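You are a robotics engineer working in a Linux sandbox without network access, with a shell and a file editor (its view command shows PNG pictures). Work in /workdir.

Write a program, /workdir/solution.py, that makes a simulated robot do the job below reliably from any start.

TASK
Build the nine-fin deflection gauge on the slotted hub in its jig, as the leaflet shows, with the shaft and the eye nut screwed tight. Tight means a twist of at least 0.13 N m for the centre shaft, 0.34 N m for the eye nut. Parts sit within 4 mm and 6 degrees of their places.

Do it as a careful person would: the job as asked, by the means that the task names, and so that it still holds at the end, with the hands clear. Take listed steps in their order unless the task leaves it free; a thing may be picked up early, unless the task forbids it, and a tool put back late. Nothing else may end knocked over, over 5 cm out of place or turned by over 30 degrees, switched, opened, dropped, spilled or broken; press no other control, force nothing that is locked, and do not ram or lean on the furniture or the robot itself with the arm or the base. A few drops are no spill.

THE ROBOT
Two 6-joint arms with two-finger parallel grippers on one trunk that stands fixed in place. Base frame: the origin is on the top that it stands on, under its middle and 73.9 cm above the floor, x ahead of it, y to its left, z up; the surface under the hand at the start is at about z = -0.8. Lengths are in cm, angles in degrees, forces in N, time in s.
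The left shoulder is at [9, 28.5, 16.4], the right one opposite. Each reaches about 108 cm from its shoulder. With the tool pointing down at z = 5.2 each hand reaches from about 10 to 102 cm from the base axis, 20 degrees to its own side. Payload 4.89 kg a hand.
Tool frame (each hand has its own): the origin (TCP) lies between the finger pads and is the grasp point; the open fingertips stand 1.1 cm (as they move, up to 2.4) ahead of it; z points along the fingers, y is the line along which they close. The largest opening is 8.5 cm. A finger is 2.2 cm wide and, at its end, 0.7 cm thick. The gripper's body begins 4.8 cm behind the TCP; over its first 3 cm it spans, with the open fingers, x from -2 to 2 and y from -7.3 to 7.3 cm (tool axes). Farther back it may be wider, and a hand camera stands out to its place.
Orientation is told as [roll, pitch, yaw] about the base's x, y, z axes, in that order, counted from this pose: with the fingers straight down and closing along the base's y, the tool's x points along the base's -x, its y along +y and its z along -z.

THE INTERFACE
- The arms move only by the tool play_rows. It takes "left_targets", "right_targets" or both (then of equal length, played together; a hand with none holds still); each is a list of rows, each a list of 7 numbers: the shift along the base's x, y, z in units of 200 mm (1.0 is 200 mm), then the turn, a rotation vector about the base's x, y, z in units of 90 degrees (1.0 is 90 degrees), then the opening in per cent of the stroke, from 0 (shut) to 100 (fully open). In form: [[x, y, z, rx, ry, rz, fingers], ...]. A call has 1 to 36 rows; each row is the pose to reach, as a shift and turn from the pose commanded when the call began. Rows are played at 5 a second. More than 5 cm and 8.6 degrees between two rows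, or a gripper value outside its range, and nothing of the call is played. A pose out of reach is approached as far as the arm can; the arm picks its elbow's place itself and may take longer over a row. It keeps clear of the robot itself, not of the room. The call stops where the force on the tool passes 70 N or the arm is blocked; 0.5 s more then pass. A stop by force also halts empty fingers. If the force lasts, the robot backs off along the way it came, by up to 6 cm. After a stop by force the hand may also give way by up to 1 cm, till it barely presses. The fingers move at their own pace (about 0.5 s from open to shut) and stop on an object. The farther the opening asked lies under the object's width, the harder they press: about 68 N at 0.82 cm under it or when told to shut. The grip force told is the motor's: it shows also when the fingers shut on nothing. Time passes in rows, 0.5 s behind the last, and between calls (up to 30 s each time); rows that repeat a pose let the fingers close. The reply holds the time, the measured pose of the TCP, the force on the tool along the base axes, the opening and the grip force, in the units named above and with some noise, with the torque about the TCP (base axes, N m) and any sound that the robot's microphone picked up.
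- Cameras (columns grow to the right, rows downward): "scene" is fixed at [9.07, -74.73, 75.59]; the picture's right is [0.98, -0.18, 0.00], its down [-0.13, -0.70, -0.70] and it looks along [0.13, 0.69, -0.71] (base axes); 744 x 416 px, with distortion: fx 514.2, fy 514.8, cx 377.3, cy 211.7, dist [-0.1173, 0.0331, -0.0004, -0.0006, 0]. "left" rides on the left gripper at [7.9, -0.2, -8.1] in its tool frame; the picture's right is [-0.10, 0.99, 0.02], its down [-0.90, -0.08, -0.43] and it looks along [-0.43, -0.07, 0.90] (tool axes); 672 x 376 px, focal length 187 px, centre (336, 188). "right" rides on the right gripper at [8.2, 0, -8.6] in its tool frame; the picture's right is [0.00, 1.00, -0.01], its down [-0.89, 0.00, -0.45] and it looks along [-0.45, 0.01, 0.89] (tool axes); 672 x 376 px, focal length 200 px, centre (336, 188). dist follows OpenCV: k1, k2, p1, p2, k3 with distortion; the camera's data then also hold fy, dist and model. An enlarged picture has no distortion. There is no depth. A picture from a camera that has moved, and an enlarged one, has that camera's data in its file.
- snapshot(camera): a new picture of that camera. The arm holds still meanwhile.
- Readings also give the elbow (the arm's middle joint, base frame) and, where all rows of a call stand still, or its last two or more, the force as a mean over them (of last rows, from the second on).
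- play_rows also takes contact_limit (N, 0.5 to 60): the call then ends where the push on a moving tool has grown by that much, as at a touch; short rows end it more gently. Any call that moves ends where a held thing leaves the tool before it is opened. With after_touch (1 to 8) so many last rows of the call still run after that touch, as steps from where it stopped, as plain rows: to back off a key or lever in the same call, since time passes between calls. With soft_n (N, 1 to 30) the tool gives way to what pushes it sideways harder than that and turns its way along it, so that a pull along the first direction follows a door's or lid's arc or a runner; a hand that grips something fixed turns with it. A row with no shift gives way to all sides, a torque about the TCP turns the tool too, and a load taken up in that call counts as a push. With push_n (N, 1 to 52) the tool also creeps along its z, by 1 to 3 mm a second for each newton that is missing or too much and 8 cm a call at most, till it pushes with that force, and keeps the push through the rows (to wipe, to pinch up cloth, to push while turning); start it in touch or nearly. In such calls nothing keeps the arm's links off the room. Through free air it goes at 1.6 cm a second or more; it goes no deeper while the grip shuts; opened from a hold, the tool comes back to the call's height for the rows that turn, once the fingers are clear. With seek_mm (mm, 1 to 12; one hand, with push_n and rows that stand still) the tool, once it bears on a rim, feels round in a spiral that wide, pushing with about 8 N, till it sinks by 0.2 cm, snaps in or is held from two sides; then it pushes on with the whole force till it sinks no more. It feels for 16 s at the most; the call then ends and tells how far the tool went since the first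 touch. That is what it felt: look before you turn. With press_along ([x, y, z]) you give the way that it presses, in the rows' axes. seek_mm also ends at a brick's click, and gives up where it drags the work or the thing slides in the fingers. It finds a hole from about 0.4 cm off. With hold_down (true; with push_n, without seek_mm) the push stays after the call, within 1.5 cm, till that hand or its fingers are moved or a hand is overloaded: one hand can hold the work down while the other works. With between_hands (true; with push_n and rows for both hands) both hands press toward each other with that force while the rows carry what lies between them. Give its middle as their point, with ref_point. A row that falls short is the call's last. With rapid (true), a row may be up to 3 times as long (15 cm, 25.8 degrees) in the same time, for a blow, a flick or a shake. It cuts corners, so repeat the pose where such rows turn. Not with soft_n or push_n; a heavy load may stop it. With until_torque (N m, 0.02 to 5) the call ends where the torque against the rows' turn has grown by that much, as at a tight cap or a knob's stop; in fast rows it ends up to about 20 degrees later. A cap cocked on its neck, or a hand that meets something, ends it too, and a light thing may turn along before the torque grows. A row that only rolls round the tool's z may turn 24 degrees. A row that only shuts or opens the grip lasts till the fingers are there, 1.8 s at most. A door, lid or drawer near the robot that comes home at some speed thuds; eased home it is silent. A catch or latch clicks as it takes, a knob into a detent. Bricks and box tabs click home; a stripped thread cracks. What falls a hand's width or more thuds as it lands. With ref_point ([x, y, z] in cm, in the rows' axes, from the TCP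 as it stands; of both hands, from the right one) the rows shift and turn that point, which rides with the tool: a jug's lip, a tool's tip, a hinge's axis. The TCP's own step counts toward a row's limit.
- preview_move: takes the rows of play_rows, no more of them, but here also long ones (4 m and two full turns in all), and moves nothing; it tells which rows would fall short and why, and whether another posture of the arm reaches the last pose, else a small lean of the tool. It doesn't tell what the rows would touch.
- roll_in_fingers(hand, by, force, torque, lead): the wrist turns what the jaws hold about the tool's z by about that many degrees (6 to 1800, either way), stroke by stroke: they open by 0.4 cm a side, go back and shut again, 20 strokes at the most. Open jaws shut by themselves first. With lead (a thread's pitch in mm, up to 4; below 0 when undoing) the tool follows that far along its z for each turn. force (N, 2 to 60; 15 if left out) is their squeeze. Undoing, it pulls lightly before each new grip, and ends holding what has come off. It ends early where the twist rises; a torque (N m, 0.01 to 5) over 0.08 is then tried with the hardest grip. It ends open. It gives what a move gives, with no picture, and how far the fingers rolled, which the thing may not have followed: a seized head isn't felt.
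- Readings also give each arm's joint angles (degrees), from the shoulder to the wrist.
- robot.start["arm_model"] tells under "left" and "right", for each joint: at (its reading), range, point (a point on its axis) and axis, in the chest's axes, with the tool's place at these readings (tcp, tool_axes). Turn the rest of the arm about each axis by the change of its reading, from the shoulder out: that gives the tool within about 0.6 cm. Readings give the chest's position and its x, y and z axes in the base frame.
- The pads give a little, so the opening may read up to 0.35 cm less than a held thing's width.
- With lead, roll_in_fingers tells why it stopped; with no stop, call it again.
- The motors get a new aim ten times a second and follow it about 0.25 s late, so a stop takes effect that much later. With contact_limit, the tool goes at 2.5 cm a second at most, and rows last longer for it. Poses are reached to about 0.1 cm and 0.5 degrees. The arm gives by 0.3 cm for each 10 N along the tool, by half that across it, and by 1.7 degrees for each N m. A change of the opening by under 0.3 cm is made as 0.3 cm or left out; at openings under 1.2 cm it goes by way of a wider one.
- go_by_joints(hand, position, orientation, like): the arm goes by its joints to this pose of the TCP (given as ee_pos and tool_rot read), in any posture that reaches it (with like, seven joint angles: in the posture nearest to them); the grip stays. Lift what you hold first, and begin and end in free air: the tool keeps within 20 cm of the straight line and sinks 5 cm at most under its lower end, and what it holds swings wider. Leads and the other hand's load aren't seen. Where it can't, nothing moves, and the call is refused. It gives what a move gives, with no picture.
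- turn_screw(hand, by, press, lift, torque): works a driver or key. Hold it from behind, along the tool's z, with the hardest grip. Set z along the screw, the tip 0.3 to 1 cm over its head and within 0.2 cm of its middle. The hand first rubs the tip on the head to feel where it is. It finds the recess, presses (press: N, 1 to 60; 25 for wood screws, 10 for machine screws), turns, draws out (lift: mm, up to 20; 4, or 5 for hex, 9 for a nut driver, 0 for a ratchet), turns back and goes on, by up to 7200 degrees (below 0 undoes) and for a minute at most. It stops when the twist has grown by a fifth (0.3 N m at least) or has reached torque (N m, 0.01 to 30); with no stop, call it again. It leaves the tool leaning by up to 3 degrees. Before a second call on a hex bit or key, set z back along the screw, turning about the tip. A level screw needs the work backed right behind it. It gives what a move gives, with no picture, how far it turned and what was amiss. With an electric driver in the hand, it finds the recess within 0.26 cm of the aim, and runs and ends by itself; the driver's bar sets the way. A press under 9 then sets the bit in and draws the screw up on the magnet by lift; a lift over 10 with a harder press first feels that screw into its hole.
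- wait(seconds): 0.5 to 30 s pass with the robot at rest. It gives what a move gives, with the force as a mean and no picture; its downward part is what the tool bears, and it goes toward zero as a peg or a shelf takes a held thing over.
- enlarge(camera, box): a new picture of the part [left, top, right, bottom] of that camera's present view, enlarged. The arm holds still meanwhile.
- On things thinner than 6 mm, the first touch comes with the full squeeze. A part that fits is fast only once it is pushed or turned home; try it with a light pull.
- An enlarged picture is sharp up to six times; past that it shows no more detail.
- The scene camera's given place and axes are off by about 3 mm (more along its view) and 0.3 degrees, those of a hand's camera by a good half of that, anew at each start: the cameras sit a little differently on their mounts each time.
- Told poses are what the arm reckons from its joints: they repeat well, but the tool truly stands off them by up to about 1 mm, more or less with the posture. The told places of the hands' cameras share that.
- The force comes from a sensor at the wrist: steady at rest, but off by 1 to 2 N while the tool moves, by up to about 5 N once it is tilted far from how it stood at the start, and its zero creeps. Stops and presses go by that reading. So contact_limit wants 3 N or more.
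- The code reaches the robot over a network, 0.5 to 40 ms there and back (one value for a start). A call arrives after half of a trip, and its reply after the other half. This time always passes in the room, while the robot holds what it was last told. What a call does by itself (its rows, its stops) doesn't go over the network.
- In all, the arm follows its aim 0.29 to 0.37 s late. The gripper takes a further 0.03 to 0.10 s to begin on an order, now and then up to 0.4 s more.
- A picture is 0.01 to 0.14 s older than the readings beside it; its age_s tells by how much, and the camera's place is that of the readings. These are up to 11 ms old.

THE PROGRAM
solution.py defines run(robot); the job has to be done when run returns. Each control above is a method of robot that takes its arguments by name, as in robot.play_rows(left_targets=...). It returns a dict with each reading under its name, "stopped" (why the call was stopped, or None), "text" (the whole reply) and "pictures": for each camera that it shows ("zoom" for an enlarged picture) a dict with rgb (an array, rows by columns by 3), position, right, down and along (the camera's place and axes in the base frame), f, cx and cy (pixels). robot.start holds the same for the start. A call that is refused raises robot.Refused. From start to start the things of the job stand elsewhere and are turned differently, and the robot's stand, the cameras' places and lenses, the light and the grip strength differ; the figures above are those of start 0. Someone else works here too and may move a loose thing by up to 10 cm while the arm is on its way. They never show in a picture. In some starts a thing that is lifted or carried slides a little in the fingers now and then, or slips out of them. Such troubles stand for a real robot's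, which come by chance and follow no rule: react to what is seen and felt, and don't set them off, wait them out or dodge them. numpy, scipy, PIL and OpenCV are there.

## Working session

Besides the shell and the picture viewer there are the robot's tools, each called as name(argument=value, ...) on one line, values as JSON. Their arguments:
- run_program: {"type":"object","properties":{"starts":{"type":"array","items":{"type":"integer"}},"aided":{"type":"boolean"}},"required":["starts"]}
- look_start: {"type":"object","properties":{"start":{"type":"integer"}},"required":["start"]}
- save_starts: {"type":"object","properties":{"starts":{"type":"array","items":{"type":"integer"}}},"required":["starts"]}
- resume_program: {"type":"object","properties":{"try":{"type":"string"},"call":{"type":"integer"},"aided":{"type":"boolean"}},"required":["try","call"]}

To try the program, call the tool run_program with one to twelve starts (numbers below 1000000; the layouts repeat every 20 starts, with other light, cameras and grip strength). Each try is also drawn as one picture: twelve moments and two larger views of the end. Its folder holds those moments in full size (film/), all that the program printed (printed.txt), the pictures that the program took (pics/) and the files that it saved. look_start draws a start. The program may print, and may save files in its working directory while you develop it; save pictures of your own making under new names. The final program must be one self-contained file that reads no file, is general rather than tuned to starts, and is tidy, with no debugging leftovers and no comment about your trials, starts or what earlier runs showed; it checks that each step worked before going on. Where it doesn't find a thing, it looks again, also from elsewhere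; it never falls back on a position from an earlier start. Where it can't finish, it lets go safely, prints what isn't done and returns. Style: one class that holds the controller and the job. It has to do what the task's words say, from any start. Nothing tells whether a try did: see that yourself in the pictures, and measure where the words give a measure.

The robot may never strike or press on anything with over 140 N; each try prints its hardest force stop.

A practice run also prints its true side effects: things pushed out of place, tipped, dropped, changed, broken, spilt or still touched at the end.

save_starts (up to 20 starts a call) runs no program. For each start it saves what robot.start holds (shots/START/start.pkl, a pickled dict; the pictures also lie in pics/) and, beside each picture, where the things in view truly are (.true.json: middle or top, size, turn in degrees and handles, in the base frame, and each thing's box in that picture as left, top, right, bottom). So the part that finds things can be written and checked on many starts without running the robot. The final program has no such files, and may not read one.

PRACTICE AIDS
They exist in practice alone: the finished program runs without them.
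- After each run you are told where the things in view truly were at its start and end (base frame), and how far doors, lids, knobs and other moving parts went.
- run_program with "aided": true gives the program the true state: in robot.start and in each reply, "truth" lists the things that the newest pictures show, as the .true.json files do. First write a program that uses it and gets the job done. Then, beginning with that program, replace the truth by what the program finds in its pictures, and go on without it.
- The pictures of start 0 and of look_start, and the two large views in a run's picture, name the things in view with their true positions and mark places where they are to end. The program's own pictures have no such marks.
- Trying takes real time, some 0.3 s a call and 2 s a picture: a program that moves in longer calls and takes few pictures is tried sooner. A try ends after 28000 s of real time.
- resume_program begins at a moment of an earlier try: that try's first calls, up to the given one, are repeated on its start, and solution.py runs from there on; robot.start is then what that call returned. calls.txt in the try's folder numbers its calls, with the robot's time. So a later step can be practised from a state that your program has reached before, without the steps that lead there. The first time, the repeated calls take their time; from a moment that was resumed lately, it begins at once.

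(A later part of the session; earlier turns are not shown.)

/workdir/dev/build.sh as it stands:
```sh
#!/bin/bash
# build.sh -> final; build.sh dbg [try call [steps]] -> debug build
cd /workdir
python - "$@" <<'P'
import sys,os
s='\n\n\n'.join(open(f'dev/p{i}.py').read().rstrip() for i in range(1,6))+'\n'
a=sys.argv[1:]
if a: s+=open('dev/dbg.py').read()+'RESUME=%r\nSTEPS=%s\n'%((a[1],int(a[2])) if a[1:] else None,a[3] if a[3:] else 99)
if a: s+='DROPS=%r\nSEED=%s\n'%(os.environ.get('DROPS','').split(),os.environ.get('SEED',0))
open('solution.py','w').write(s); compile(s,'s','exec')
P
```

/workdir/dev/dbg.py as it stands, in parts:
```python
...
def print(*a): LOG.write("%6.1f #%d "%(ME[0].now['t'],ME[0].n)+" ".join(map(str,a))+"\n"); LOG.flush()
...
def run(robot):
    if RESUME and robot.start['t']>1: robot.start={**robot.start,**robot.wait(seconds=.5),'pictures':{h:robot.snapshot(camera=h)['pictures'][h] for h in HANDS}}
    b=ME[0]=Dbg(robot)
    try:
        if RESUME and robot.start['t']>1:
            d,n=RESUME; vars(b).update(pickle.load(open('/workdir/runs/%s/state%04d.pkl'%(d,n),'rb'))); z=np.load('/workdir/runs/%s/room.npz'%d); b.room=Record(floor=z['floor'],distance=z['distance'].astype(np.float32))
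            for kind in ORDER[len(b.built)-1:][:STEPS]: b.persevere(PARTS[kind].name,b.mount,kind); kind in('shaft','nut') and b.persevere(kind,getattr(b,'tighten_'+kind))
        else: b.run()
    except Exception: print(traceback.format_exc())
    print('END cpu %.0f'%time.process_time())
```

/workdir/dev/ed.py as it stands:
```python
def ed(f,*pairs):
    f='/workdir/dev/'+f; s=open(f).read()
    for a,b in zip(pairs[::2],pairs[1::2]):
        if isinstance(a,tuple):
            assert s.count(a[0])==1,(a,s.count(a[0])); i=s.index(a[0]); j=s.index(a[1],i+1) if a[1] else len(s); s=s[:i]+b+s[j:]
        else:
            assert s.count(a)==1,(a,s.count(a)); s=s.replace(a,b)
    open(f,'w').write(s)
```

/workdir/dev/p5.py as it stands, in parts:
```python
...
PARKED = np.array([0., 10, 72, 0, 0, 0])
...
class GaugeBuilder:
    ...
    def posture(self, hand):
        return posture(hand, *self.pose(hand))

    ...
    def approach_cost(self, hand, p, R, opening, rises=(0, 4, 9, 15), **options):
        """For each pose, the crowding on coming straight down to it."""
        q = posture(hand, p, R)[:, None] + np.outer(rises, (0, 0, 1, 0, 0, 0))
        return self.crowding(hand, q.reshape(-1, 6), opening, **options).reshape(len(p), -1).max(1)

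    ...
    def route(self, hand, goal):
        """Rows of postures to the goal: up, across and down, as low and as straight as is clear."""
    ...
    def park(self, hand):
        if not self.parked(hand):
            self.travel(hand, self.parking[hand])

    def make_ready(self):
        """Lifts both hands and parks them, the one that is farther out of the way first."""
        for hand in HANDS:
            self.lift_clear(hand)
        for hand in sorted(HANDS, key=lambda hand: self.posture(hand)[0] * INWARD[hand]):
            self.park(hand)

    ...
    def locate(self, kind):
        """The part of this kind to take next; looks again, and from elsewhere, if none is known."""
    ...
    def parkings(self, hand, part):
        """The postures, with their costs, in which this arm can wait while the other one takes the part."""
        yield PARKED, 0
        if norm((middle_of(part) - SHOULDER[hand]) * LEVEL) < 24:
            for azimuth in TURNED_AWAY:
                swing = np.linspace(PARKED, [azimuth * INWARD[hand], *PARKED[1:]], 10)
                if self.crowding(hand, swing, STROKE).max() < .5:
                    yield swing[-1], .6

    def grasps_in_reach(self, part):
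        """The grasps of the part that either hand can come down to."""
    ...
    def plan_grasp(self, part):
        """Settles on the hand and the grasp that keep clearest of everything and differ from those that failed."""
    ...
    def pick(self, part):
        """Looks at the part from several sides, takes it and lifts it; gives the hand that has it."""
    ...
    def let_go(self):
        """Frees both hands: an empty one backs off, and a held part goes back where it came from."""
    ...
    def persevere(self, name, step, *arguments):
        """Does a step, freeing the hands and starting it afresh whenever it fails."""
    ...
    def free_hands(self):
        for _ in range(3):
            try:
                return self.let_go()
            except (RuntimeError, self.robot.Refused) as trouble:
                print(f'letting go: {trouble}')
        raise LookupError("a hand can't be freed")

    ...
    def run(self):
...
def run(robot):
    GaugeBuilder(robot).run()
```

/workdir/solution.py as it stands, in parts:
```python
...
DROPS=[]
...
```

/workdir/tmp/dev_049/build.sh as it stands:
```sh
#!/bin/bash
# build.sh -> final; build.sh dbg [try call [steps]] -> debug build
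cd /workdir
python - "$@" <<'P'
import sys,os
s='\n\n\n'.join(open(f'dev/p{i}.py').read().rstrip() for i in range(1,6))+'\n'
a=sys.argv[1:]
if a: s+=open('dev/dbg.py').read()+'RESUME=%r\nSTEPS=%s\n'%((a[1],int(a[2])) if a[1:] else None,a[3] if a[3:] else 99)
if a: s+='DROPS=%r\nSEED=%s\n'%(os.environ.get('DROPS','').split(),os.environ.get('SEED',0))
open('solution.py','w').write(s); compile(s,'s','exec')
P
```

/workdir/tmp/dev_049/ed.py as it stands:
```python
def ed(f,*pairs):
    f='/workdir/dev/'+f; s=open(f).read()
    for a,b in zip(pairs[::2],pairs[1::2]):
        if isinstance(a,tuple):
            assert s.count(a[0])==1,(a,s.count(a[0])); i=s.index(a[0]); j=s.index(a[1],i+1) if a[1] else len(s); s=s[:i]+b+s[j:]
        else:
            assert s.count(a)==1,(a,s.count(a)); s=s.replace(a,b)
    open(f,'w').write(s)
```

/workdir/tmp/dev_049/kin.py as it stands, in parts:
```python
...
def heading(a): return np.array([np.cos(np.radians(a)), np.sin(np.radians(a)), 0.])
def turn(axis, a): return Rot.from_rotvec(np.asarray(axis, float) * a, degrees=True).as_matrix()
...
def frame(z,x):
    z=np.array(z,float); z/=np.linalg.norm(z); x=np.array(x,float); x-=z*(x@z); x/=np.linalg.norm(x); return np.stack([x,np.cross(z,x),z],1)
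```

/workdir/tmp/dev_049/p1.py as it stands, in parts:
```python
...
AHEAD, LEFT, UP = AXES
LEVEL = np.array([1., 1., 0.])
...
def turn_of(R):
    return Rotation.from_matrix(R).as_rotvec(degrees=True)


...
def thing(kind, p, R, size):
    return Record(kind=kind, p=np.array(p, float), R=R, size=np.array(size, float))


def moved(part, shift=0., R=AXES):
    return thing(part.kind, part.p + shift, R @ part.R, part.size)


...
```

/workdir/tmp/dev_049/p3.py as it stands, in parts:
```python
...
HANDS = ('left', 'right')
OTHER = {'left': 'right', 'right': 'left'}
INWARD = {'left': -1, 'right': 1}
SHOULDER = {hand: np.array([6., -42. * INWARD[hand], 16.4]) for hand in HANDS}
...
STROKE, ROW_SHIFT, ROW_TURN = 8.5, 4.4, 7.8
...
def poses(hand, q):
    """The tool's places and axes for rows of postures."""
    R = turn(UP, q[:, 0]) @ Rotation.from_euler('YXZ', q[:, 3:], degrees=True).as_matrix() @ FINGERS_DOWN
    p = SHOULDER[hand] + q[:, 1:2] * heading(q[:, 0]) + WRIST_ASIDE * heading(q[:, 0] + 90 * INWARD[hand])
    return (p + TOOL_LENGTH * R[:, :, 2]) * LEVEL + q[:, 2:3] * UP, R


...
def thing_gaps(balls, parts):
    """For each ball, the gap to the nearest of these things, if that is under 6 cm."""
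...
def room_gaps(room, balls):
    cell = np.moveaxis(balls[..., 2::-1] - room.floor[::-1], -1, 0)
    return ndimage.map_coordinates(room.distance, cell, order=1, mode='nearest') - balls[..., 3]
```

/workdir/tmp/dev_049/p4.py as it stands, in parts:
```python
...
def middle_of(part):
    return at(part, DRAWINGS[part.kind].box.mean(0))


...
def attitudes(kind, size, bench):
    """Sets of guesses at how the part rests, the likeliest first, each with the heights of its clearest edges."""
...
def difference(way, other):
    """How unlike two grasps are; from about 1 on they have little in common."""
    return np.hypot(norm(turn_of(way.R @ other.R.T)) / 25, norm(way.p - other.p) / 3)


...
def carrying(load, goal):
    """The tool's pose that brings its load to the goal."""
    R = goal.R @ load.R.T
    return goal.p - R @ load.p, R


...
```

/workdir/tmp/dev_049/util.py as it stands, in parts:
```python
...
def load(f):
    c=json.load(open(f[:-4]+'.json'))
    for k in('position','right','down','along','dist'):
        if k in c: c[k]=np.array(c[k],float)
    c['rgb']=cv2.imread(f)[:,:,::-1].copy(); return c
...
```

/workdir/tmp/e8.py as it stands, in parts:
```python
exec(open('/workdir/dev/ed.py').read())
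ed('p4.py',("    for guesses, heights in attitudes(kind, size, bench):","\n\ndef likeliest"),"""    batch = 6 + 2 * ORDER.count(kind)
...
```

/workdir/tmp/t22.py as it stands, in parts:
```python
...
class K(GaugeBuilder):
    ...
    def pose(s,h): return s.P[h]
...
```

```bash
cd /workdir; sed -i 's/yield swing\[-1\], .6/yield swing[-1], 1.5/' dev/p5.py; cat >> dev/dbg.py <<'E'
def basetest(b):
    b.persevere('first look',b.prepare); rng=np.random.default_rng(int(abs(b.bench)*1e6)); b.kind='collar'
    for side in HANDS:
        part=b.locate('collar'); others=[p for p in b.loose if p is not part]; spot=None
        for _ in range(40):
            g=moved(part,(SHOULDER[side]+rng.uniform(10.5,17)*heading(INWARD[side]*rng.uniform(20,120))-part.p)*LEVEL); g.p[2]=b.bench; bb=np.array([[*g.p+UP,2.1]])
            if min(thing_gaps(bb,b.fixtures+b.built+others).min(),room_gaps(b.room,bb).min())<1.5: continue
            keep,b.loose=b.loose,others+[g]
            try: w=b.plan_grasp(g)
            except RuntimeError: w=None
            b.loose=keep; b.phantoms=[]
            if w and w.parking[side][0] and w.crowding<1: spot=g; break
        b.parking=dict.fromkeys(HANDS,PARKED)
        if not spot: print('no spot',side); continue
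        print('SPOT',side,spot.p); hand=w.hand; gr=b.grasps_in_reach
        b.grasps_in_reach=lambda p:(v for v in gr(p) if v.hand==hand and abs(v.R[2]-w.R[2]).max()<.03)
        try: b.pick(part)
        except RuntimeError as e: print('setup',e); b.free_hands(); continue
        finally: del b.grasps_in_reach
        b.parking=w.parking; L=b.load[hand]; b.origin=thing('collar',spot.p,frame(UP,(w.R@L.R)[:,0]),spot.size); b.let_go()
        b.loose=others; b.park(hand); b.parking=dict.fromkeys(HANDS,PARKED); b.park(side); b.missed_at=spot.p+rng.normal(0,5,3); print('HIDDEN')
        hand=b.persevere('red collar',b.fetch,'collar'); print('GOT',hand); L=b.load[hand]
        homes=[thing('collar',part.p,R,part.size) for R in turn(UP,np.arange(24)*15.)]; p,R=map(np.array,zip(*(carrying(L,h) for h in homes)))
        b.origin=homes[b.approach_cost(hand,p,R,5.5).argmin()]; b.let_go()
    for h in HANDS: b.park(h)
E
python - <<'E'
exec(open('/workdir/dev/ed.py').read())
ed('dbg.py',"        else: b.run()","        elif 'BASE' in DROPS: basetest(b)\n        else: b.run()")
E
DROPS=BASE dev/build.sh dbg
```

```text
(no output)
```

run_program(starts=[408,410,411,416])

```text
start 408: the program ran to its end; ended at 182 s after 114 calls; force stops 0; side effects: gm collar is still touched; picture: runs/051_start408/film.png
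truly, at the start (base frame, cm): gauge fin middle [50.5, -21.0, 7.0], turned 19.0 degrees; gauge fin middle [49.3, -17.4, 7.0], turned 19.0 degrees; gauge fin middle [48.0, -13.7, 7.0], turned 19.0 degrees; gauge fin middle [46.8, -10.0, 7.0], turned 19.0 degrees; gauge fin middle [45.5, -6.4, 7.0], turned 19.0 degrees; gauge fin middle [22.7, -8.0, 7.0], turned -158.0 degrees; gauge fin middle [24.1, -11.6, 7.0], turned -158.0 degrees; gauge fin middle [25.6, -15.2, 7.0], turned -158.0 degrees; gauge fin middle [27.1, -18.7, 7.0], turned -158.0 degrees; nose cap middle [48.4, 21.1, 1.3], turned -161.0 degrees; brass washer middle [34.8, -1.2, -0.5], turned 164.0 degrees; red collar middle [42.2, -23.2, -0.3], turned 176.0 degrees; centre shaft middle [21.3, 20.6, 8.7], turned -93.0 degrees; eye nut middle [43.4, 3.0, 0.2], turned 56.0 degrees; alcohol spray trigger middle [44.1, 42.8, 15.8], turned to -0.0 degrees (shut 0.0, open 20.0); leaflet middle [65.8, -13.2, 12.3], turned -75.0 degrees
truly, at the end (base frame, cm): gauge fin middle [50.5, -21.0, 7.0], turned 19.0 degrees; gauge fin middle [49.3, -17.4, 7.0], turned 19.0 degrees; gauge fin middle [48.0, -13.7, 7.0], turned 19.0 degrees; gauge fin middle [46.8, -10.0, 7.0], turned 19.0 degrees; gauge fin middle [45.5, -6.4, 7.0], turned 19.0 degrees; gauge fin middle [22.7, -8.0, 7.0], turned -158.0 degrees; gauge fin middle [24.1, -11.6, 7.0], turned -158.0 degrees; gauge fin middle [25.6, -15.2, 7.0], turned -158.0 degrees; gauge fin middle [27.1, -18.7, 7.0], turned -158.0 degrees; nose cap middle [48.4, 21.1, 1.3], turned -161.0 degrees; brass washer middle [34.8, -1.2, -0.5], turned 164.0 degrees; red collar middle [5.9, 30.2, 14.7], turned -54.0 degrees; centre shaft middle [21.3, 20.6, 8.7], turned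 -93.0 degrees; eye nut middle [43.4, 3.0, 0.2], turned 56.0 degrees; parts board middle [21.6, 30.6, 0.5], turned 87.0 degrees; slotted hub middle [32.6, 9.3, 4.0], turned -76.0 degrees
truly, parts that move: alcohol spray trigger turns from 0 (shut) to 20 (open) degrees: -0 at the start, -0 to -0 on the way, -0 at the end

start 410: the program ran to its end; ended at 178 s after 114 calls; force stops 0; side effects: gm collar is still touched; picture: runs/051_start410/film.png
truly, at the start (base frame, cm): gauge fin middle [45.3, 32.7, 6.9], turned 168.0 degrees; gauge fin middle [44.4, 28.6, 6.9], turned 168.0 degrees; gauge fin middle [43.6, 24.5, 6.9], turned 168.0 degrees; gauge fin middle [42.7, 20.4, 6.9], turned 168.0 degrees; gauge fin middle [41.8, 16.3, 6.9], turned 168.0 degrees; gauge fin middle [47.0, -14.2, 6.9], turned -175.0 degrees; gauge fin middle [47.4, -18.4, 6.9], turned -175.0 degrees; gauge fin middle [47.7, -22.6, 6.9], turned -175.0 degrees; gauge fin middle [48.1, -26.7, 6.9], turned -175.0 degrees; nose cap middle [20.2, 16.0, 1.1], turned -53.0 degrees; brass washer middle [53.1, -2.5, -0.7], turned 158.0 degrees; red collar middle [58.6, -8.5, -0.5], turned -170.0 degrees; centre shaft middle [27.6, -27.1, 8.5], turned -5.0 degrees; eye nut middle [25.9, -15.2, 0.1], turned -32.0 degrees; alcohol spray trigger middle [57.1, 43.8, 17.2], turned to -0.0 degrees (shut 0.0, open 20.0); alcohol spray middle [59.4, 46.1, 10.4], turned 44.0 degrees
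truly, at the end (base frame, cm): gauge fin middle [45.3, 32.7, 6.9], turned 168.0 degrees; gauge fin middle [44.4, 28.6, 6.9], turned 168.0 degrees; gauge fin middle [43.6, 24.5, 6.9], turned 168.0 degrees; gauge fin middle [42.7, 20.4, 6.9], turned 168.0 degrees; gauge fin middle [41.8, 16.3, 6.9], turned 168.0 degrees; gauge fin middle [47.0, -14.2, 6.9], turned -175.0 degrees; gauge fin middle [47.4, -18.4, 6.9], turned -175.0 degrees; gauge fin middle [47.7, -22.6, 6.9], turned -175.0 degrees; gauge fin middle [48.1, -26.7, 6.9], turned -175.0 degrees; nose cap middle [20.2, 16.0, 1.1], turned -53.0 degrees; brass washer middle [53.1, -2.5, -0.7], turned 158.0 degrees; red collar middle [58.7, -8.5, 3.0], turned -170.0 degrees; centre shaft middle [27.6, -27.1, 8.5], turned -5.0 degrees; eye nut middle [25.9, -15.2, 0.1], turned -32.0 degrees; fin holder middle [49.0, -20.3, 0.4], turned -85.0 degrees; slotted hub middle [40.5, -3.2, 3.8], turned -78.0 degrees
truly, parts that move: alcohol spray trigger turns from 0 (shut) to 20 (open) degrees: -0 at the start, -0 to -0 on the way, -0 at the end

start 411: the program ran to its end; ended at 177 s after 114 calls; force stops 0; side effects: gm collar is still touched; picture: runs/051_start411/film.png
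truly, at the start (base frame, cm): gauge fin middle [42.4, 29.8, 7.8], turned -145.0 degrees; gauge fin middle [44.8, 26.4, 7.8], turned -145.0 degrees; gauge fin middle [47.2, 23.0, 7.8], turned -145.0 degrees; gauge fin middle [49.6, 19.5, 7.8], turned -145.0 degrees; gauge fin middle [52.0, 16.1, 7.8], turned -145.0 degrees; gauge fin middle [54.4, -15.6, 7.8], turned 173.0 degrees; gauge fin middle [53.9, -19.7, 7.8], turned 173.0 degrees; gauge fin middle [53.4, -23.9, 7.8], turned 173.0 degrees; gauge fin middle [52.9, -28.0, 7.8], turned 173.0 degrees; nose cap middle [27.1, 0.4, 1.8], turned -5.0 degrees; brass washer middle [45.5, -17.0, 0.0], turned -71.0 degrees; red collar middle [26.5, -14.9, 0.2], turned -172.0 degrees; centre shaft middle [35.8, -16.9, 9.5], turned 50.0 degrees; eye nut middle [38.8, -43.1, 0.8], turned -33.0 degrees; fin holder middle [55.1, -22.0, 1.1], turned -97.0 degrees; alcohol spray trigger middle [53.5, -50.6, 17.8], turned to -0.0 degrees (shut 0.0, open 20.0)
truly, at the end (base frame, cm): gauge fin middle [42.4, 29.8, 7.8], turned -145.0 degrees; gauge fin middle [44.8, 26.4, 7.8], turned -145.0 degrees; gauge fin middle [47.2, 23.0, 7.8], turned -145.0 degrees; gauge fin middle [49.6, 19.5, 7.8], turned -145.0 degrees; gauge fin middle [52.0, 16.1, 7.8], turned -145.0 degrees; gauge fin middle [54.4, -15.6, 7.8], turned 173.0 degrees; gauge fin middle [53.9, -19.7, 7.8], turned 173.0 degrees; gauge fin middle [53.4, -23.9, 7.8], turned 173.0 degrees; gauge fin middle [52.9, -28.0, 7.8], turned 173.0 degrees; nose cap middle [27.1, 0.4, 1.8], turned -5.0 degrees; brass washer middle [45.5, -17.0, 0.0], turned -71.0 degrees; red collar middle [4.5, 29.9, 14.0], turned -132.0 degrees; centre shaft middle [35.8, -16.9, 9.5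], turned 50.0 degrees; eye nut middle [38.8, -43.1, 0.8], turned -33.0 degrees
truly, parts that move: alcohol spray trigger turns from 0 (shut) to 20 (open) degrees: -0 at the start, -0 to -0 on the way, -0 at the end

start 416: the program ran to its end; ended at 186 s after 116 calls; force stops 0; side effects: gm collar is still touched; picture: runs/051_start416/film.png
truly, at the start (base frame, cm): gauge fin middle [36.9, 25.1, 7.8], turned -172.0 degrees; gauge fin middle [37.5, 21.0, 7.8], turned -172.0 degrees; gauge fin middle [38.1, 16.9, 7.8], turned -172.0 degrees; gauge fin middle [38.7, 12.8, 7.8], turned -172.0 degrees; gauge fin middle [39.3, 8.6, 7.8], turned -172.0 degrees; gauge fin middle [21.2, -33.4, 7.8], turned 15.0 degrees; gauge fin middle [20.1, -29.3, 7.8], turned 15.0 degrees; gauge fin middle [19.1, -25.3, 7.8], turned 15.0 degrees; gauge fin middle [18.0, -21.3, 7.8], turned 15.0 degrees; nose cap middle [16.9, 1.9, 1.7], turned -137.0 degrees; brass washer middle [50.5, -0.5, -0.2], turned -32.0 degrees; red collar middle [50.8, -39.7, 0.0], turned 78.0 degrees; centre shaft middle [37.6, -37.0, 9.6], turned -18.0 degrees; eye nut middle [13.2, -11.6, 0.5], turned 161.0 degrees; leaflet middle [65.9, -34.8, 13.1], turned -94.0 degrees; parts board middle [40.6, -26.4, 0.9], turned 76.0 degrees
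truly, at the end (base frame, cm): gauge fin middle [36.9, 25.1, 7.8], turned -172.0 degrees; gauge fin middle [37.5, 21.0, 7.8], turned -172.0 degrees; gauge fin middle [38.1, 16.9, 7.8], turned -172.0 degrees; gauge fin middle [38.7, 12.8, 7.8], turned -172.0 degrees; gauge fin middle [39.3, 8.6, 7.8], turned -172.0 degrees; gauge fin middle [21.2, -33.4, 7.8], turned 15.0 degrees; gauge fin middle [20.1, -29.3, 7.8], turned 15.0 degrees; gauge fin middle [19.1, -25.3, 7.8], turned 15.0 degrees; gauge fin middle [18.0, -21.3, 7.8], turned 15.0 degrees; nose cap middle [16.9, 1.9, 1.7], turned -137.0 degrees; brass washer middle [50.5, -0.5, -0.2], turned -32.0 degrees; red collar middle [5.3, 31.1, 10.2], turned -172.0 degrees; centre shaft middle [37.6, -37.0, 9.6], turned -18.0 degrees; eye nut middle [13.2, -11.6, 0.5], turned 161.0 degrees; fin holder middle [39.5, 17.1, 0.9], turned -82.0 degrees
```

```bash
cd /workdir; for d in runs/051_*; do echo == $d; sed -n '/SPOT/,$p' $d/log.txt | grep -v "^ *[~^]*$\|File\|^    " | cut -c1-250 | tail -12; done
```

```text
== runs/051_start408
 111.1 #97 SPOT left [ 5.88 30.21 -0.67]
 111.1 #97   plan right park 0 cost 0.58 [  9.  35.   2. -10.  -2.  -9.] cam -1.0
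 150.3 #100   measure 0.82 collar at [ 42.18 -23.26  -0.61] tilt 0.0 yaw 0
 150.3 #100   plan right park 0 cost 0.47 [  9.  35.   2. -10.  -2.  -9.] cam -1.0
 156.3 #102   measure 0.76 collar at [ 42.23 -23.21  -0.37] tilt 0.0 yaw 0
 163.9 #108   lower short -0.03 push [0.  0.4 0.6]
 166.6 #110   shut 3.69 of 3.72 [-0.1, 0.3, -0.4] 33.7
 179.6 #113    > play_rows ['right hand out of reach, approached as far as the arm can: row 31 (row 31: the arm would meet the other arm; short by 3.7 cm and 0']
 181.5 #114 Traceback (most recent call last):
RuntimeError: the arm didn't get there
 181.5 #114 END cpu 41
== runs/051_start410
 113.1 #97 SPOT left [ 1.97 29.1  -0.82]
 113.1 #97   plan right park 0 cost 1.05 [ 23.  59.   2.  -7.  -7. -42.] cam -0.9
 154.1 #101   measure 0.82 collar at [58.66 -8.51 -0.79] tilt 0.0 yaw 0
 154.1 #101   plan right park 0 cost 0.92 [ 23.  59.   2.  -7.  -7. -42.] cam -0.9
 163.7 #104   measure 0.81 collar at [58.69 -8.53 -0.58] tilt 0.0 yaw 0
 171.2 #110   lower short -0.03 push [-0.1 -0.6  0.3]
 174.0 #112   shut 3.96 of 4.03 [-0.9, 1.2, 0.8] 88.3
 178.4 #114 Traceback (most recent call last):
RuntimeError: there is no clear way
 178.4 #114 END cpu 41
== runs/051_start411
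 109.8 #97 SPOT left [ 4.56 29.89 -0.22]
 109.8 #97   plan right park 0 cost 0.52 [ 30.  27.   2. -10.   0.   0.] cam -0.9
 149.1 #100   measure 0.82 collar at [ 26.5  -14.72  -0.19] tilt 0.0 yaw 0
 149.1 #100   plan right park 0 cost 0.42 [ 30.  27.   2. -10.   0.   0.] cam -0.9
 154.1 #102   measure 0.79 collar at [ 26.58 -14.82   0.1 ] tilt 0.0 yaw 0
 161.7 #108   lower short -0.05 push [-0.3 -0.2  0.3]
 163.9 #110   shut 3.95 of 4.01 [-0.7, -0.3, 0.5] 94.7
 175.3 #113    > play_rows ['right hand out of reach, approached as far as the arm can: row 23 (row 23: the arm would meet the other arm; short by 3.5 cm and 0']
 177.0 #114 Traceback (most recent call last):
RuntimeError: the arm didn't get there
 177.0 #114 END cpu 58
== runs/051_start416
 109.3 #97 SPOT left [ 5.19 31.12 -0.49]
 109.3 #97   plan right park 0 cost 2.23 [-11.  36.   2. -19.  -7. -18.] cam -0.8
 149.6 #100   measure 0.82 collar at [ 50.93 -39.73  -0.38] tilt 0.0 yaw 0
 149.6 #100   plan right park 0 cost 2.15 [-11.  36.   2. -19.  -6. -18.] cam -0.8
 159.9 #103   measure 0.70 collar at [ 50.93 -39.84  -0.12] tilt 0.0 yaw 0
 167.3 #109   lower short 0.16 push [-0.7 -0.2  0.1]
 169.2 #111   shut 3.95 of 4.00 [0.9, 0.0, 1.5] 36.0
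 184.7 #115    > play_rows ["right hand out of reach, approached as far as the arm can: row 9 (row 9: the arm would meet the robot's body; short by 2.0 cm and "]
 186.0 #116 Traceback (most recent call last):
RuntimeError: the arm didn't get there
 186.0 #116 END cpu 39
```

```bash
cd /workdir; tail -6 runs/051_start408/calls.txt; ls runs/051_start408/film | tail -4; python - <<'E'
import cv2,glob,numpy as np
ims=[cv2.imread(f'runs/051_start{n}/film.png') for n in (408,411)]
print(ims[0].shape); h=ims[0].shape[0]
cv2.imwrite('tmp/v1.png',np.vstack([i[int(h*.58):] for i in ims]))
E
```

```text
109 164.8 s play_rows
110 166.6 s play_rows
111 168.0 s play_rows
112 171.7 s play_rows
113 179.6 s play_rows
114 181.5 s play_rows
08_100s.png
09_146s.png
10_165s.png
11_182s.png
(1000, 1280, 3)
```

View /workdir/tmp/v1.png

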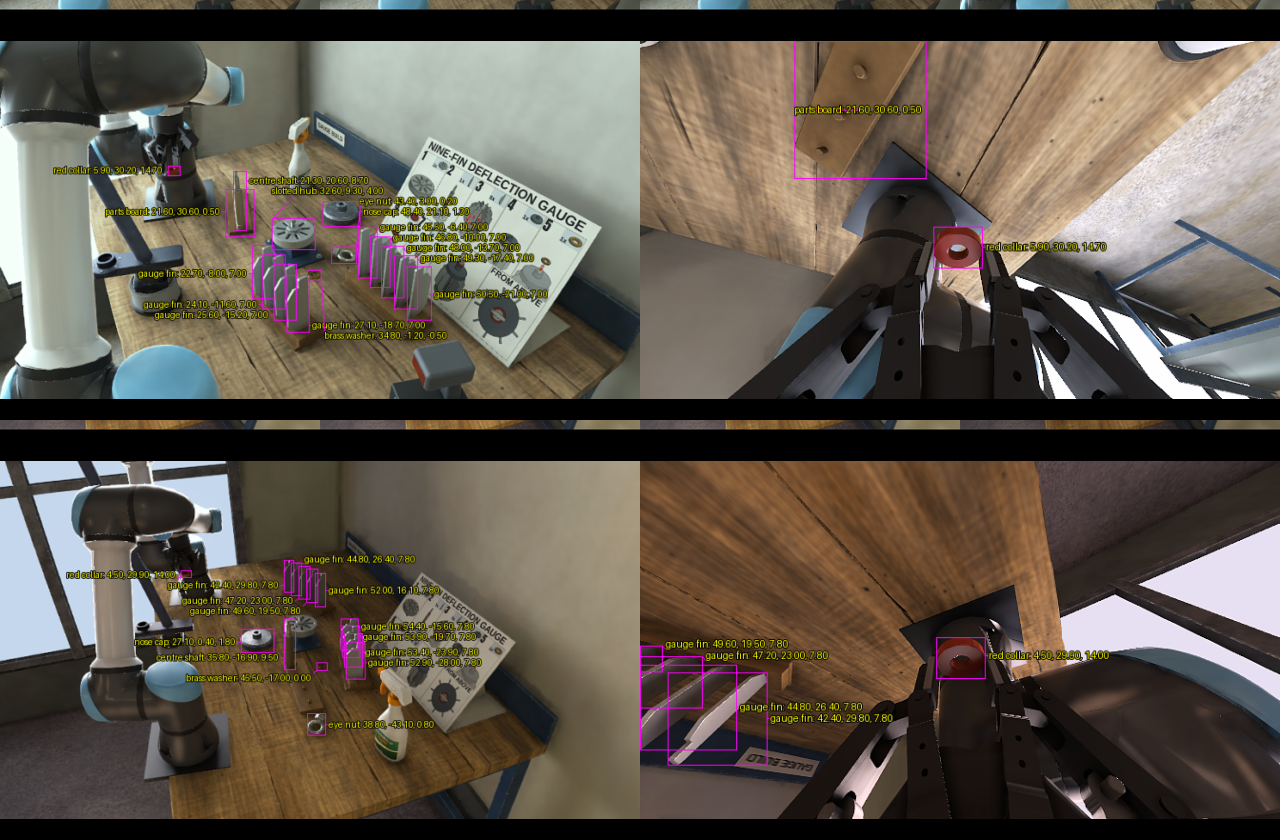

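```bash
cd /workdir; cat >> dev/dbg.py <<'E'
def prevtest(b):
    b.make_ready(); b.bench=-.6; b.size=np.array([.95,.95,1]); rng=np.random.default_rng(0); parts=[]
    while len(parts)<36:
        kind=('collar','nut','nut')[len(parts)%3]; G=attitudes(kind,b.size,b.bench)[0][0]; g=G[rng.integers(len(G))]
        g=moved(g,(SHOULDER['left']+rng.uniform(10.5,19)*heading(-rng.uniform(20,120))-middle_of(g))*LEVEL)
        if abs(middle_of(g)-SHOULDER['left'])[:2].max()>10.5: parts.append(g)
    W=[sorted(b.grasps_in_reach(g),key=lambda w:w.cost) for g in parts]; out=[[] for g in parts]; data=[]
    for hand,az in(('left',0),('right',0),('right',-90),('right',60)):
        b.parking[OTHER[hand]]=PARKED+(az,0,0,0,0,0); b.park(OTHER[hand])
        for i,ws in enumerate(W):
            ws=[w for w in ws if w.hand==hand and w.parking[OTHER[hand]][0]==az]; s=''; used=[]
            for w in ws:
                if len(used)==2: break
                if any(difference(w,u)<1 for u in used): continue
                used.append(w); b.opening[hand]=w.opening
                try: q=b.route(hand,posture(hand,w.p,w.R))
                except RuntimeError: s+=' %.1f:noway'%w.crowding; continue
                q=q[np.unique(np.linspace(0,len(q)-1,36).round().astype(int))]; P,Rs=poses(hand,q); p0,R0=b.pose(hand)
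                t=b.robot.preview_move(**{hand+'_targets':np.c_[(P-p0)/20,turn_of(Rs@R0.T)/90,np.full(len(P),100*w.opening/STROKE)].tolist()})['text']
                r='ok' if 'every row is in reach' in t else 'other' if 'other arm' in t else 'body' if 'body' in t else 'self' if 'itself' in t else t[:150]
                s+=' %.1f:%s'%(w.crowding,r); data.append((i,hand,az,q,w.opening,w.crowding,t))
            b.opening[hand]=STROKE; out[i].append(s.ljust(20))
    for g,o in zip(parts,out): print(g.kind[:3],(middle_of(g)-SHOULDER['left'])[:2].round(),'|'.join(o))
    pickle.dump(data,open('prev.pkl','wb'))
E
python - <<'E'
exec(open('/workdir/dev/ed.py').read())
ed('dbg.py',"        else: b.run()","        elif 'PREV' in DROPS: prevtest(b)\n        else: b.run()")
E
DROPS=PREV dev/build.sh dbg
```

```text
(no output)
```

run_program(starts=[411], aided=true)

```text
start 411: the program ran to its end; ended at 58 s after 204 calls; force stops 0; side effects: none; picture: runs/052_start411/film.png
truly, at the start (base frame, cm): gauge fin middle [42.4, 29.8, 7.8], turned -145.0 degrees; gauge fin middle [44.8, 26.4, 7.8], turned -145.0 degrees; gauge fin middle [47.2, 23.0, 7.8], turned -145.0 degrees; gauge fin middle [49.6, 19.5, 7.8], turned -145.0 degrees; gauge fin middle [52.0, 16.1, 7.8], turned -145.0 degrees; gauge fin middle [54.4, -15.6, 7.8], turned 173.0 degrees; gauge fin middle [53.9, -19.7, 7.8], turned 173.0 degrees; gauge fin middle [53.4, -23.9, 7.8], turned 173.0 degrees; gauge fin middle [52.9, -28.0, 7.8], turned 173.0 degrees; nose cap middle [27.1, 0.4, 1.8], turned -5.0 degrees; brass washer middle [45.5, -17.0, 0.0], turned -71.0 degrees; red collar middle [26.5, -14.9, 0.2], turned -172.0 degrees; centre shaft middle [35.8, -16.9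, 9.5], turned 50.0 degrees; eye nut middle [38.8, -43.1, 0.8], turned -33.0 degrees; fin holder middle [55.1, -22.0, 1.1], turned -97.0 degrees; alcohol spray trigger middle [53.5, -50.6, 17.8], turned to -0.0 degrees (shut 0.0, open 20.0)
truly, at the end (base frame, cm): gauge fin middle [42.4, 29.8, 7.8], turned -145.0 degrees; gauge fin middle [44.8, 26.4, 7.8], turned -145.0 degrees; gauge fin middle [47.2, 23.0, 7.8], turned -145.0 degrees; gauge fin middle [49.6, 19.5, 7.8], turned -145.0 degrees; gauge fin middle [52.0, 16.1, 7.8], turned -145.0 degrees; gauge fin middle [54.4, -15.6, 7.8], turned 173.0 degrees; gauge fin middle [53.9, -19.7, 7.8], turned 173.0 degrees; gauge fin middle [53.4, -23.9, 7.8], turned 173.0 degrees; gauge fin middle [52.9, -28.0, 7.8], turned 173.0 degrees; nose cap middle [27.1, 0.4, 1.8], turned -5.0 degrees; brass washer middle [45.5, -17.0, 0.0], turned -71.0 degrees; red collar middle [26.5, -14.9, 0.2], turned -172.0 degrees; centre shaft middle [35.8, -16.9, 9.5], turned 50.0 degrees; eye nut middle [38.8, -43.1, 0.8], turned -33.0 degrees
truly, parts that move: alcohol spray trigger turns from 0 (shut) to 20 (open) degrees: -0 at the start, -0 to -0 on the way, -0 at the end
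```

```bash
cd /workdir; cut -c12-150 runs/052_start411/log.txt | sed 's/  */ /g' | tail -38; python - <<'E'
import pickle
D=pickle.load(open('/workdir/runs/052_start411/prev.pkl','rb'))
print([d[-1] for d in D if 'other arm' in d[-1]][0][:700])
E
```

```text
ol [ 11. -12.] 0.0:ok 0.0:ok | 0.2:other 0.2:other| 0.0:body 0.0:ok | 
ut [ 3. -18.] 1.0:ok 1.4:ok | | 0.0:ok 0.0:ok | 0.0:ok 0.0:ok 
ut [ -6. -14.] 3.0:ok 3.3:ok | | 0.5:other 0.2:body | 0.0:body 0.3:body 
ol [16. -6.] 0.0:ok 0.0:ok | 0.0:ok 0.0:ok | 0.0:ok 0.0:ok | 
ut [16. -7.] 0.0:ok 0.0:ok | 0.1:ok 0.0:right hand would fall short: row 25, 26, 27, 28, 29, 30, 31, 32 (row 25: joint 6 at its end (
ut [ -3. -12.] | | 1.0:other 0.5:other| 0.5:ok 0.2:ok 
ol [ 10. -12.] 0.0:ok 0.0:ok | 0.0:other | 0.0:body 0.0:ok | 
ut [13. -5.] | 0.5:right hand would fall short: row 24, 25, 26, 27, 28, 29, 30, 31, 32, 33, 34, 35, 36 (row 24: joint 6
ut [ 1. -16.] 1.7:ok 1.9:ok | | 0.0:body 0.0:body | 0.0:body 0.2:body 
ol [ 8. -13.] 0.0:ok 0.0:ok | | 0.0:ok 0.0:ok | 
ut [ -9. -17.] 0.1:ok 0.0:ok | | 0.0:ok 0.0:ok | 0.0:ok 0.0:ok 
ut [ 0. -16.] 0.0:ok 0.2:ok | | 0.0:ok 0.0:ok | 0.2:ok 0.1:ok 
ol [12. -8.] 0.1:ok 0.0:ok | 0.0:ok 0.0:other | 0.0:body 0.0:right hand would fall short: row 29, 30, 31, 32, 33 (row 29: joint 6 a
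ut [ 5. -16.] 0.5:ok 1.1:ok | | 0.0:right hand would fall short: row 25, 26, 27, 28, 29, 30, 31, 32, 33, 34 (row 
ut [ -5. -14.] 1.7:body 3.5:ok | | 0.0:ok 0.1:body | 0.4:ok 0.1:ok 
ol [ 10. -15.] 0.0:ok 0.0:ok | 0.5:other 0.5:other| 0.0:ok 0.0:ok | 
ut [ 9. -12.] 0.0:ok 0.0:ok | | 0.0:ok 0.0:ok | 
ut [ 7. -11.] 0.1:ok 0.0:ok | | 0.3:right hand would fall short: row 25, 26, 27, 28, 29, 30, 31, 32, 33, 34 (row 
ol [ 13. -12.] 0.0:ok 0.0:ok | 0.1:right hand would fall short: row 25, 26, 27, 28, 29, 30, 31, 32, 33 (row 25: joint 6 at its end (1
ut [14. -8.] 0.0:body 0.0:ok | 0.0:right hand would fall short: row 26, 27, 28, 29, 30, 31, 32 (row 26: joint 6 at its end (1 is at the
ut [ 12. -12.] 0.0:ok 0.0:ok | 0.3:ok 0.1:ok | 0.0:ok 0.0:ok | 
ol [16. -8.] 0.0:ok 0.0:ok | 0.0:ok 0.0:ok | 0.0:ok 0.0:ok | 
ut [11. -8.] 0.1:ok 0.0:ok | | 0.1:other 0.0:ok | 
ut [ 13. -12.] 0.0:ok 0.9:ok | 0.1:ok 0.3:ok | 0.1:ok 0.0:ok | 
ol [11. -6.] | 0.3:ok 0.3:other | 0.1:body 0.1:right hand would fall short: row 29, 30, 31, 32, 33, 34 (row 29: joint
ut [ 10. -12.] 0.0:ok 0.0:ok | 0.0:ok 0.3:other | 0.0:ok 0.0:ok | 
ut [ -5. -11.] | | 0.0:ok 0.9:other | 0.1:ok 0.2:ok 
ol [12. -7.] 0.0:ok 0.1:ok | 0.0:ok 0.0:other | 0.1:body 0.1:right hand would fall short: row 29, 30, 31, 32, 33, 34 (row 29: joint
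ut [ -6. -15.] 1.3:ok 2.4:ok | | 0.2:right hand would fall short: row 25, 26, 27, 28, 29, 30, 31, 32, 33 (row 25: 
ut [ 6. -17.] 0.0:ok 0.0:ok | 3.8:ok 3.8:ok | 0.0:ok 0.0:ok | 0.1:ok 0.0:ok 
ol [ 2. -14.] 0.0:body 0.6:ok | | 0.0:body 0.0:body | 0.5:body 0.6:ok 
ut [ -8. -17.] 0.0:ok | | 0.0:ok 0.0:ok | 0.0:ok 0.0:ok 
ut [ 6. -16.] 2.7:ok | | 0.0:body 0.0:body | 1.2:body 2.9:ok 
ol [ -2. -15.] 0.5:ok 1.0:ok | | 0.0:ok 0.0:body | 0.0:ok 0.0:body 
ut [ -1. -14.] | | 0.1:other 0.2:body | 0.1:other 0.0:body 
ut [ 16. -10.] 0.0:ok 0.0:ok | 0.0:right hand would fall short: row 25, 26, 27, 28, 29, 30, 31, 32 (row 25: joint 6 at its end (1 is 
ND cpu 36
right hand would fall short: row 29, 30, 31 (row 29: the arm would meet the other arm; short by 2.6 cm and 0.0 degrees; another posture of the arm reaches the last pose)
```

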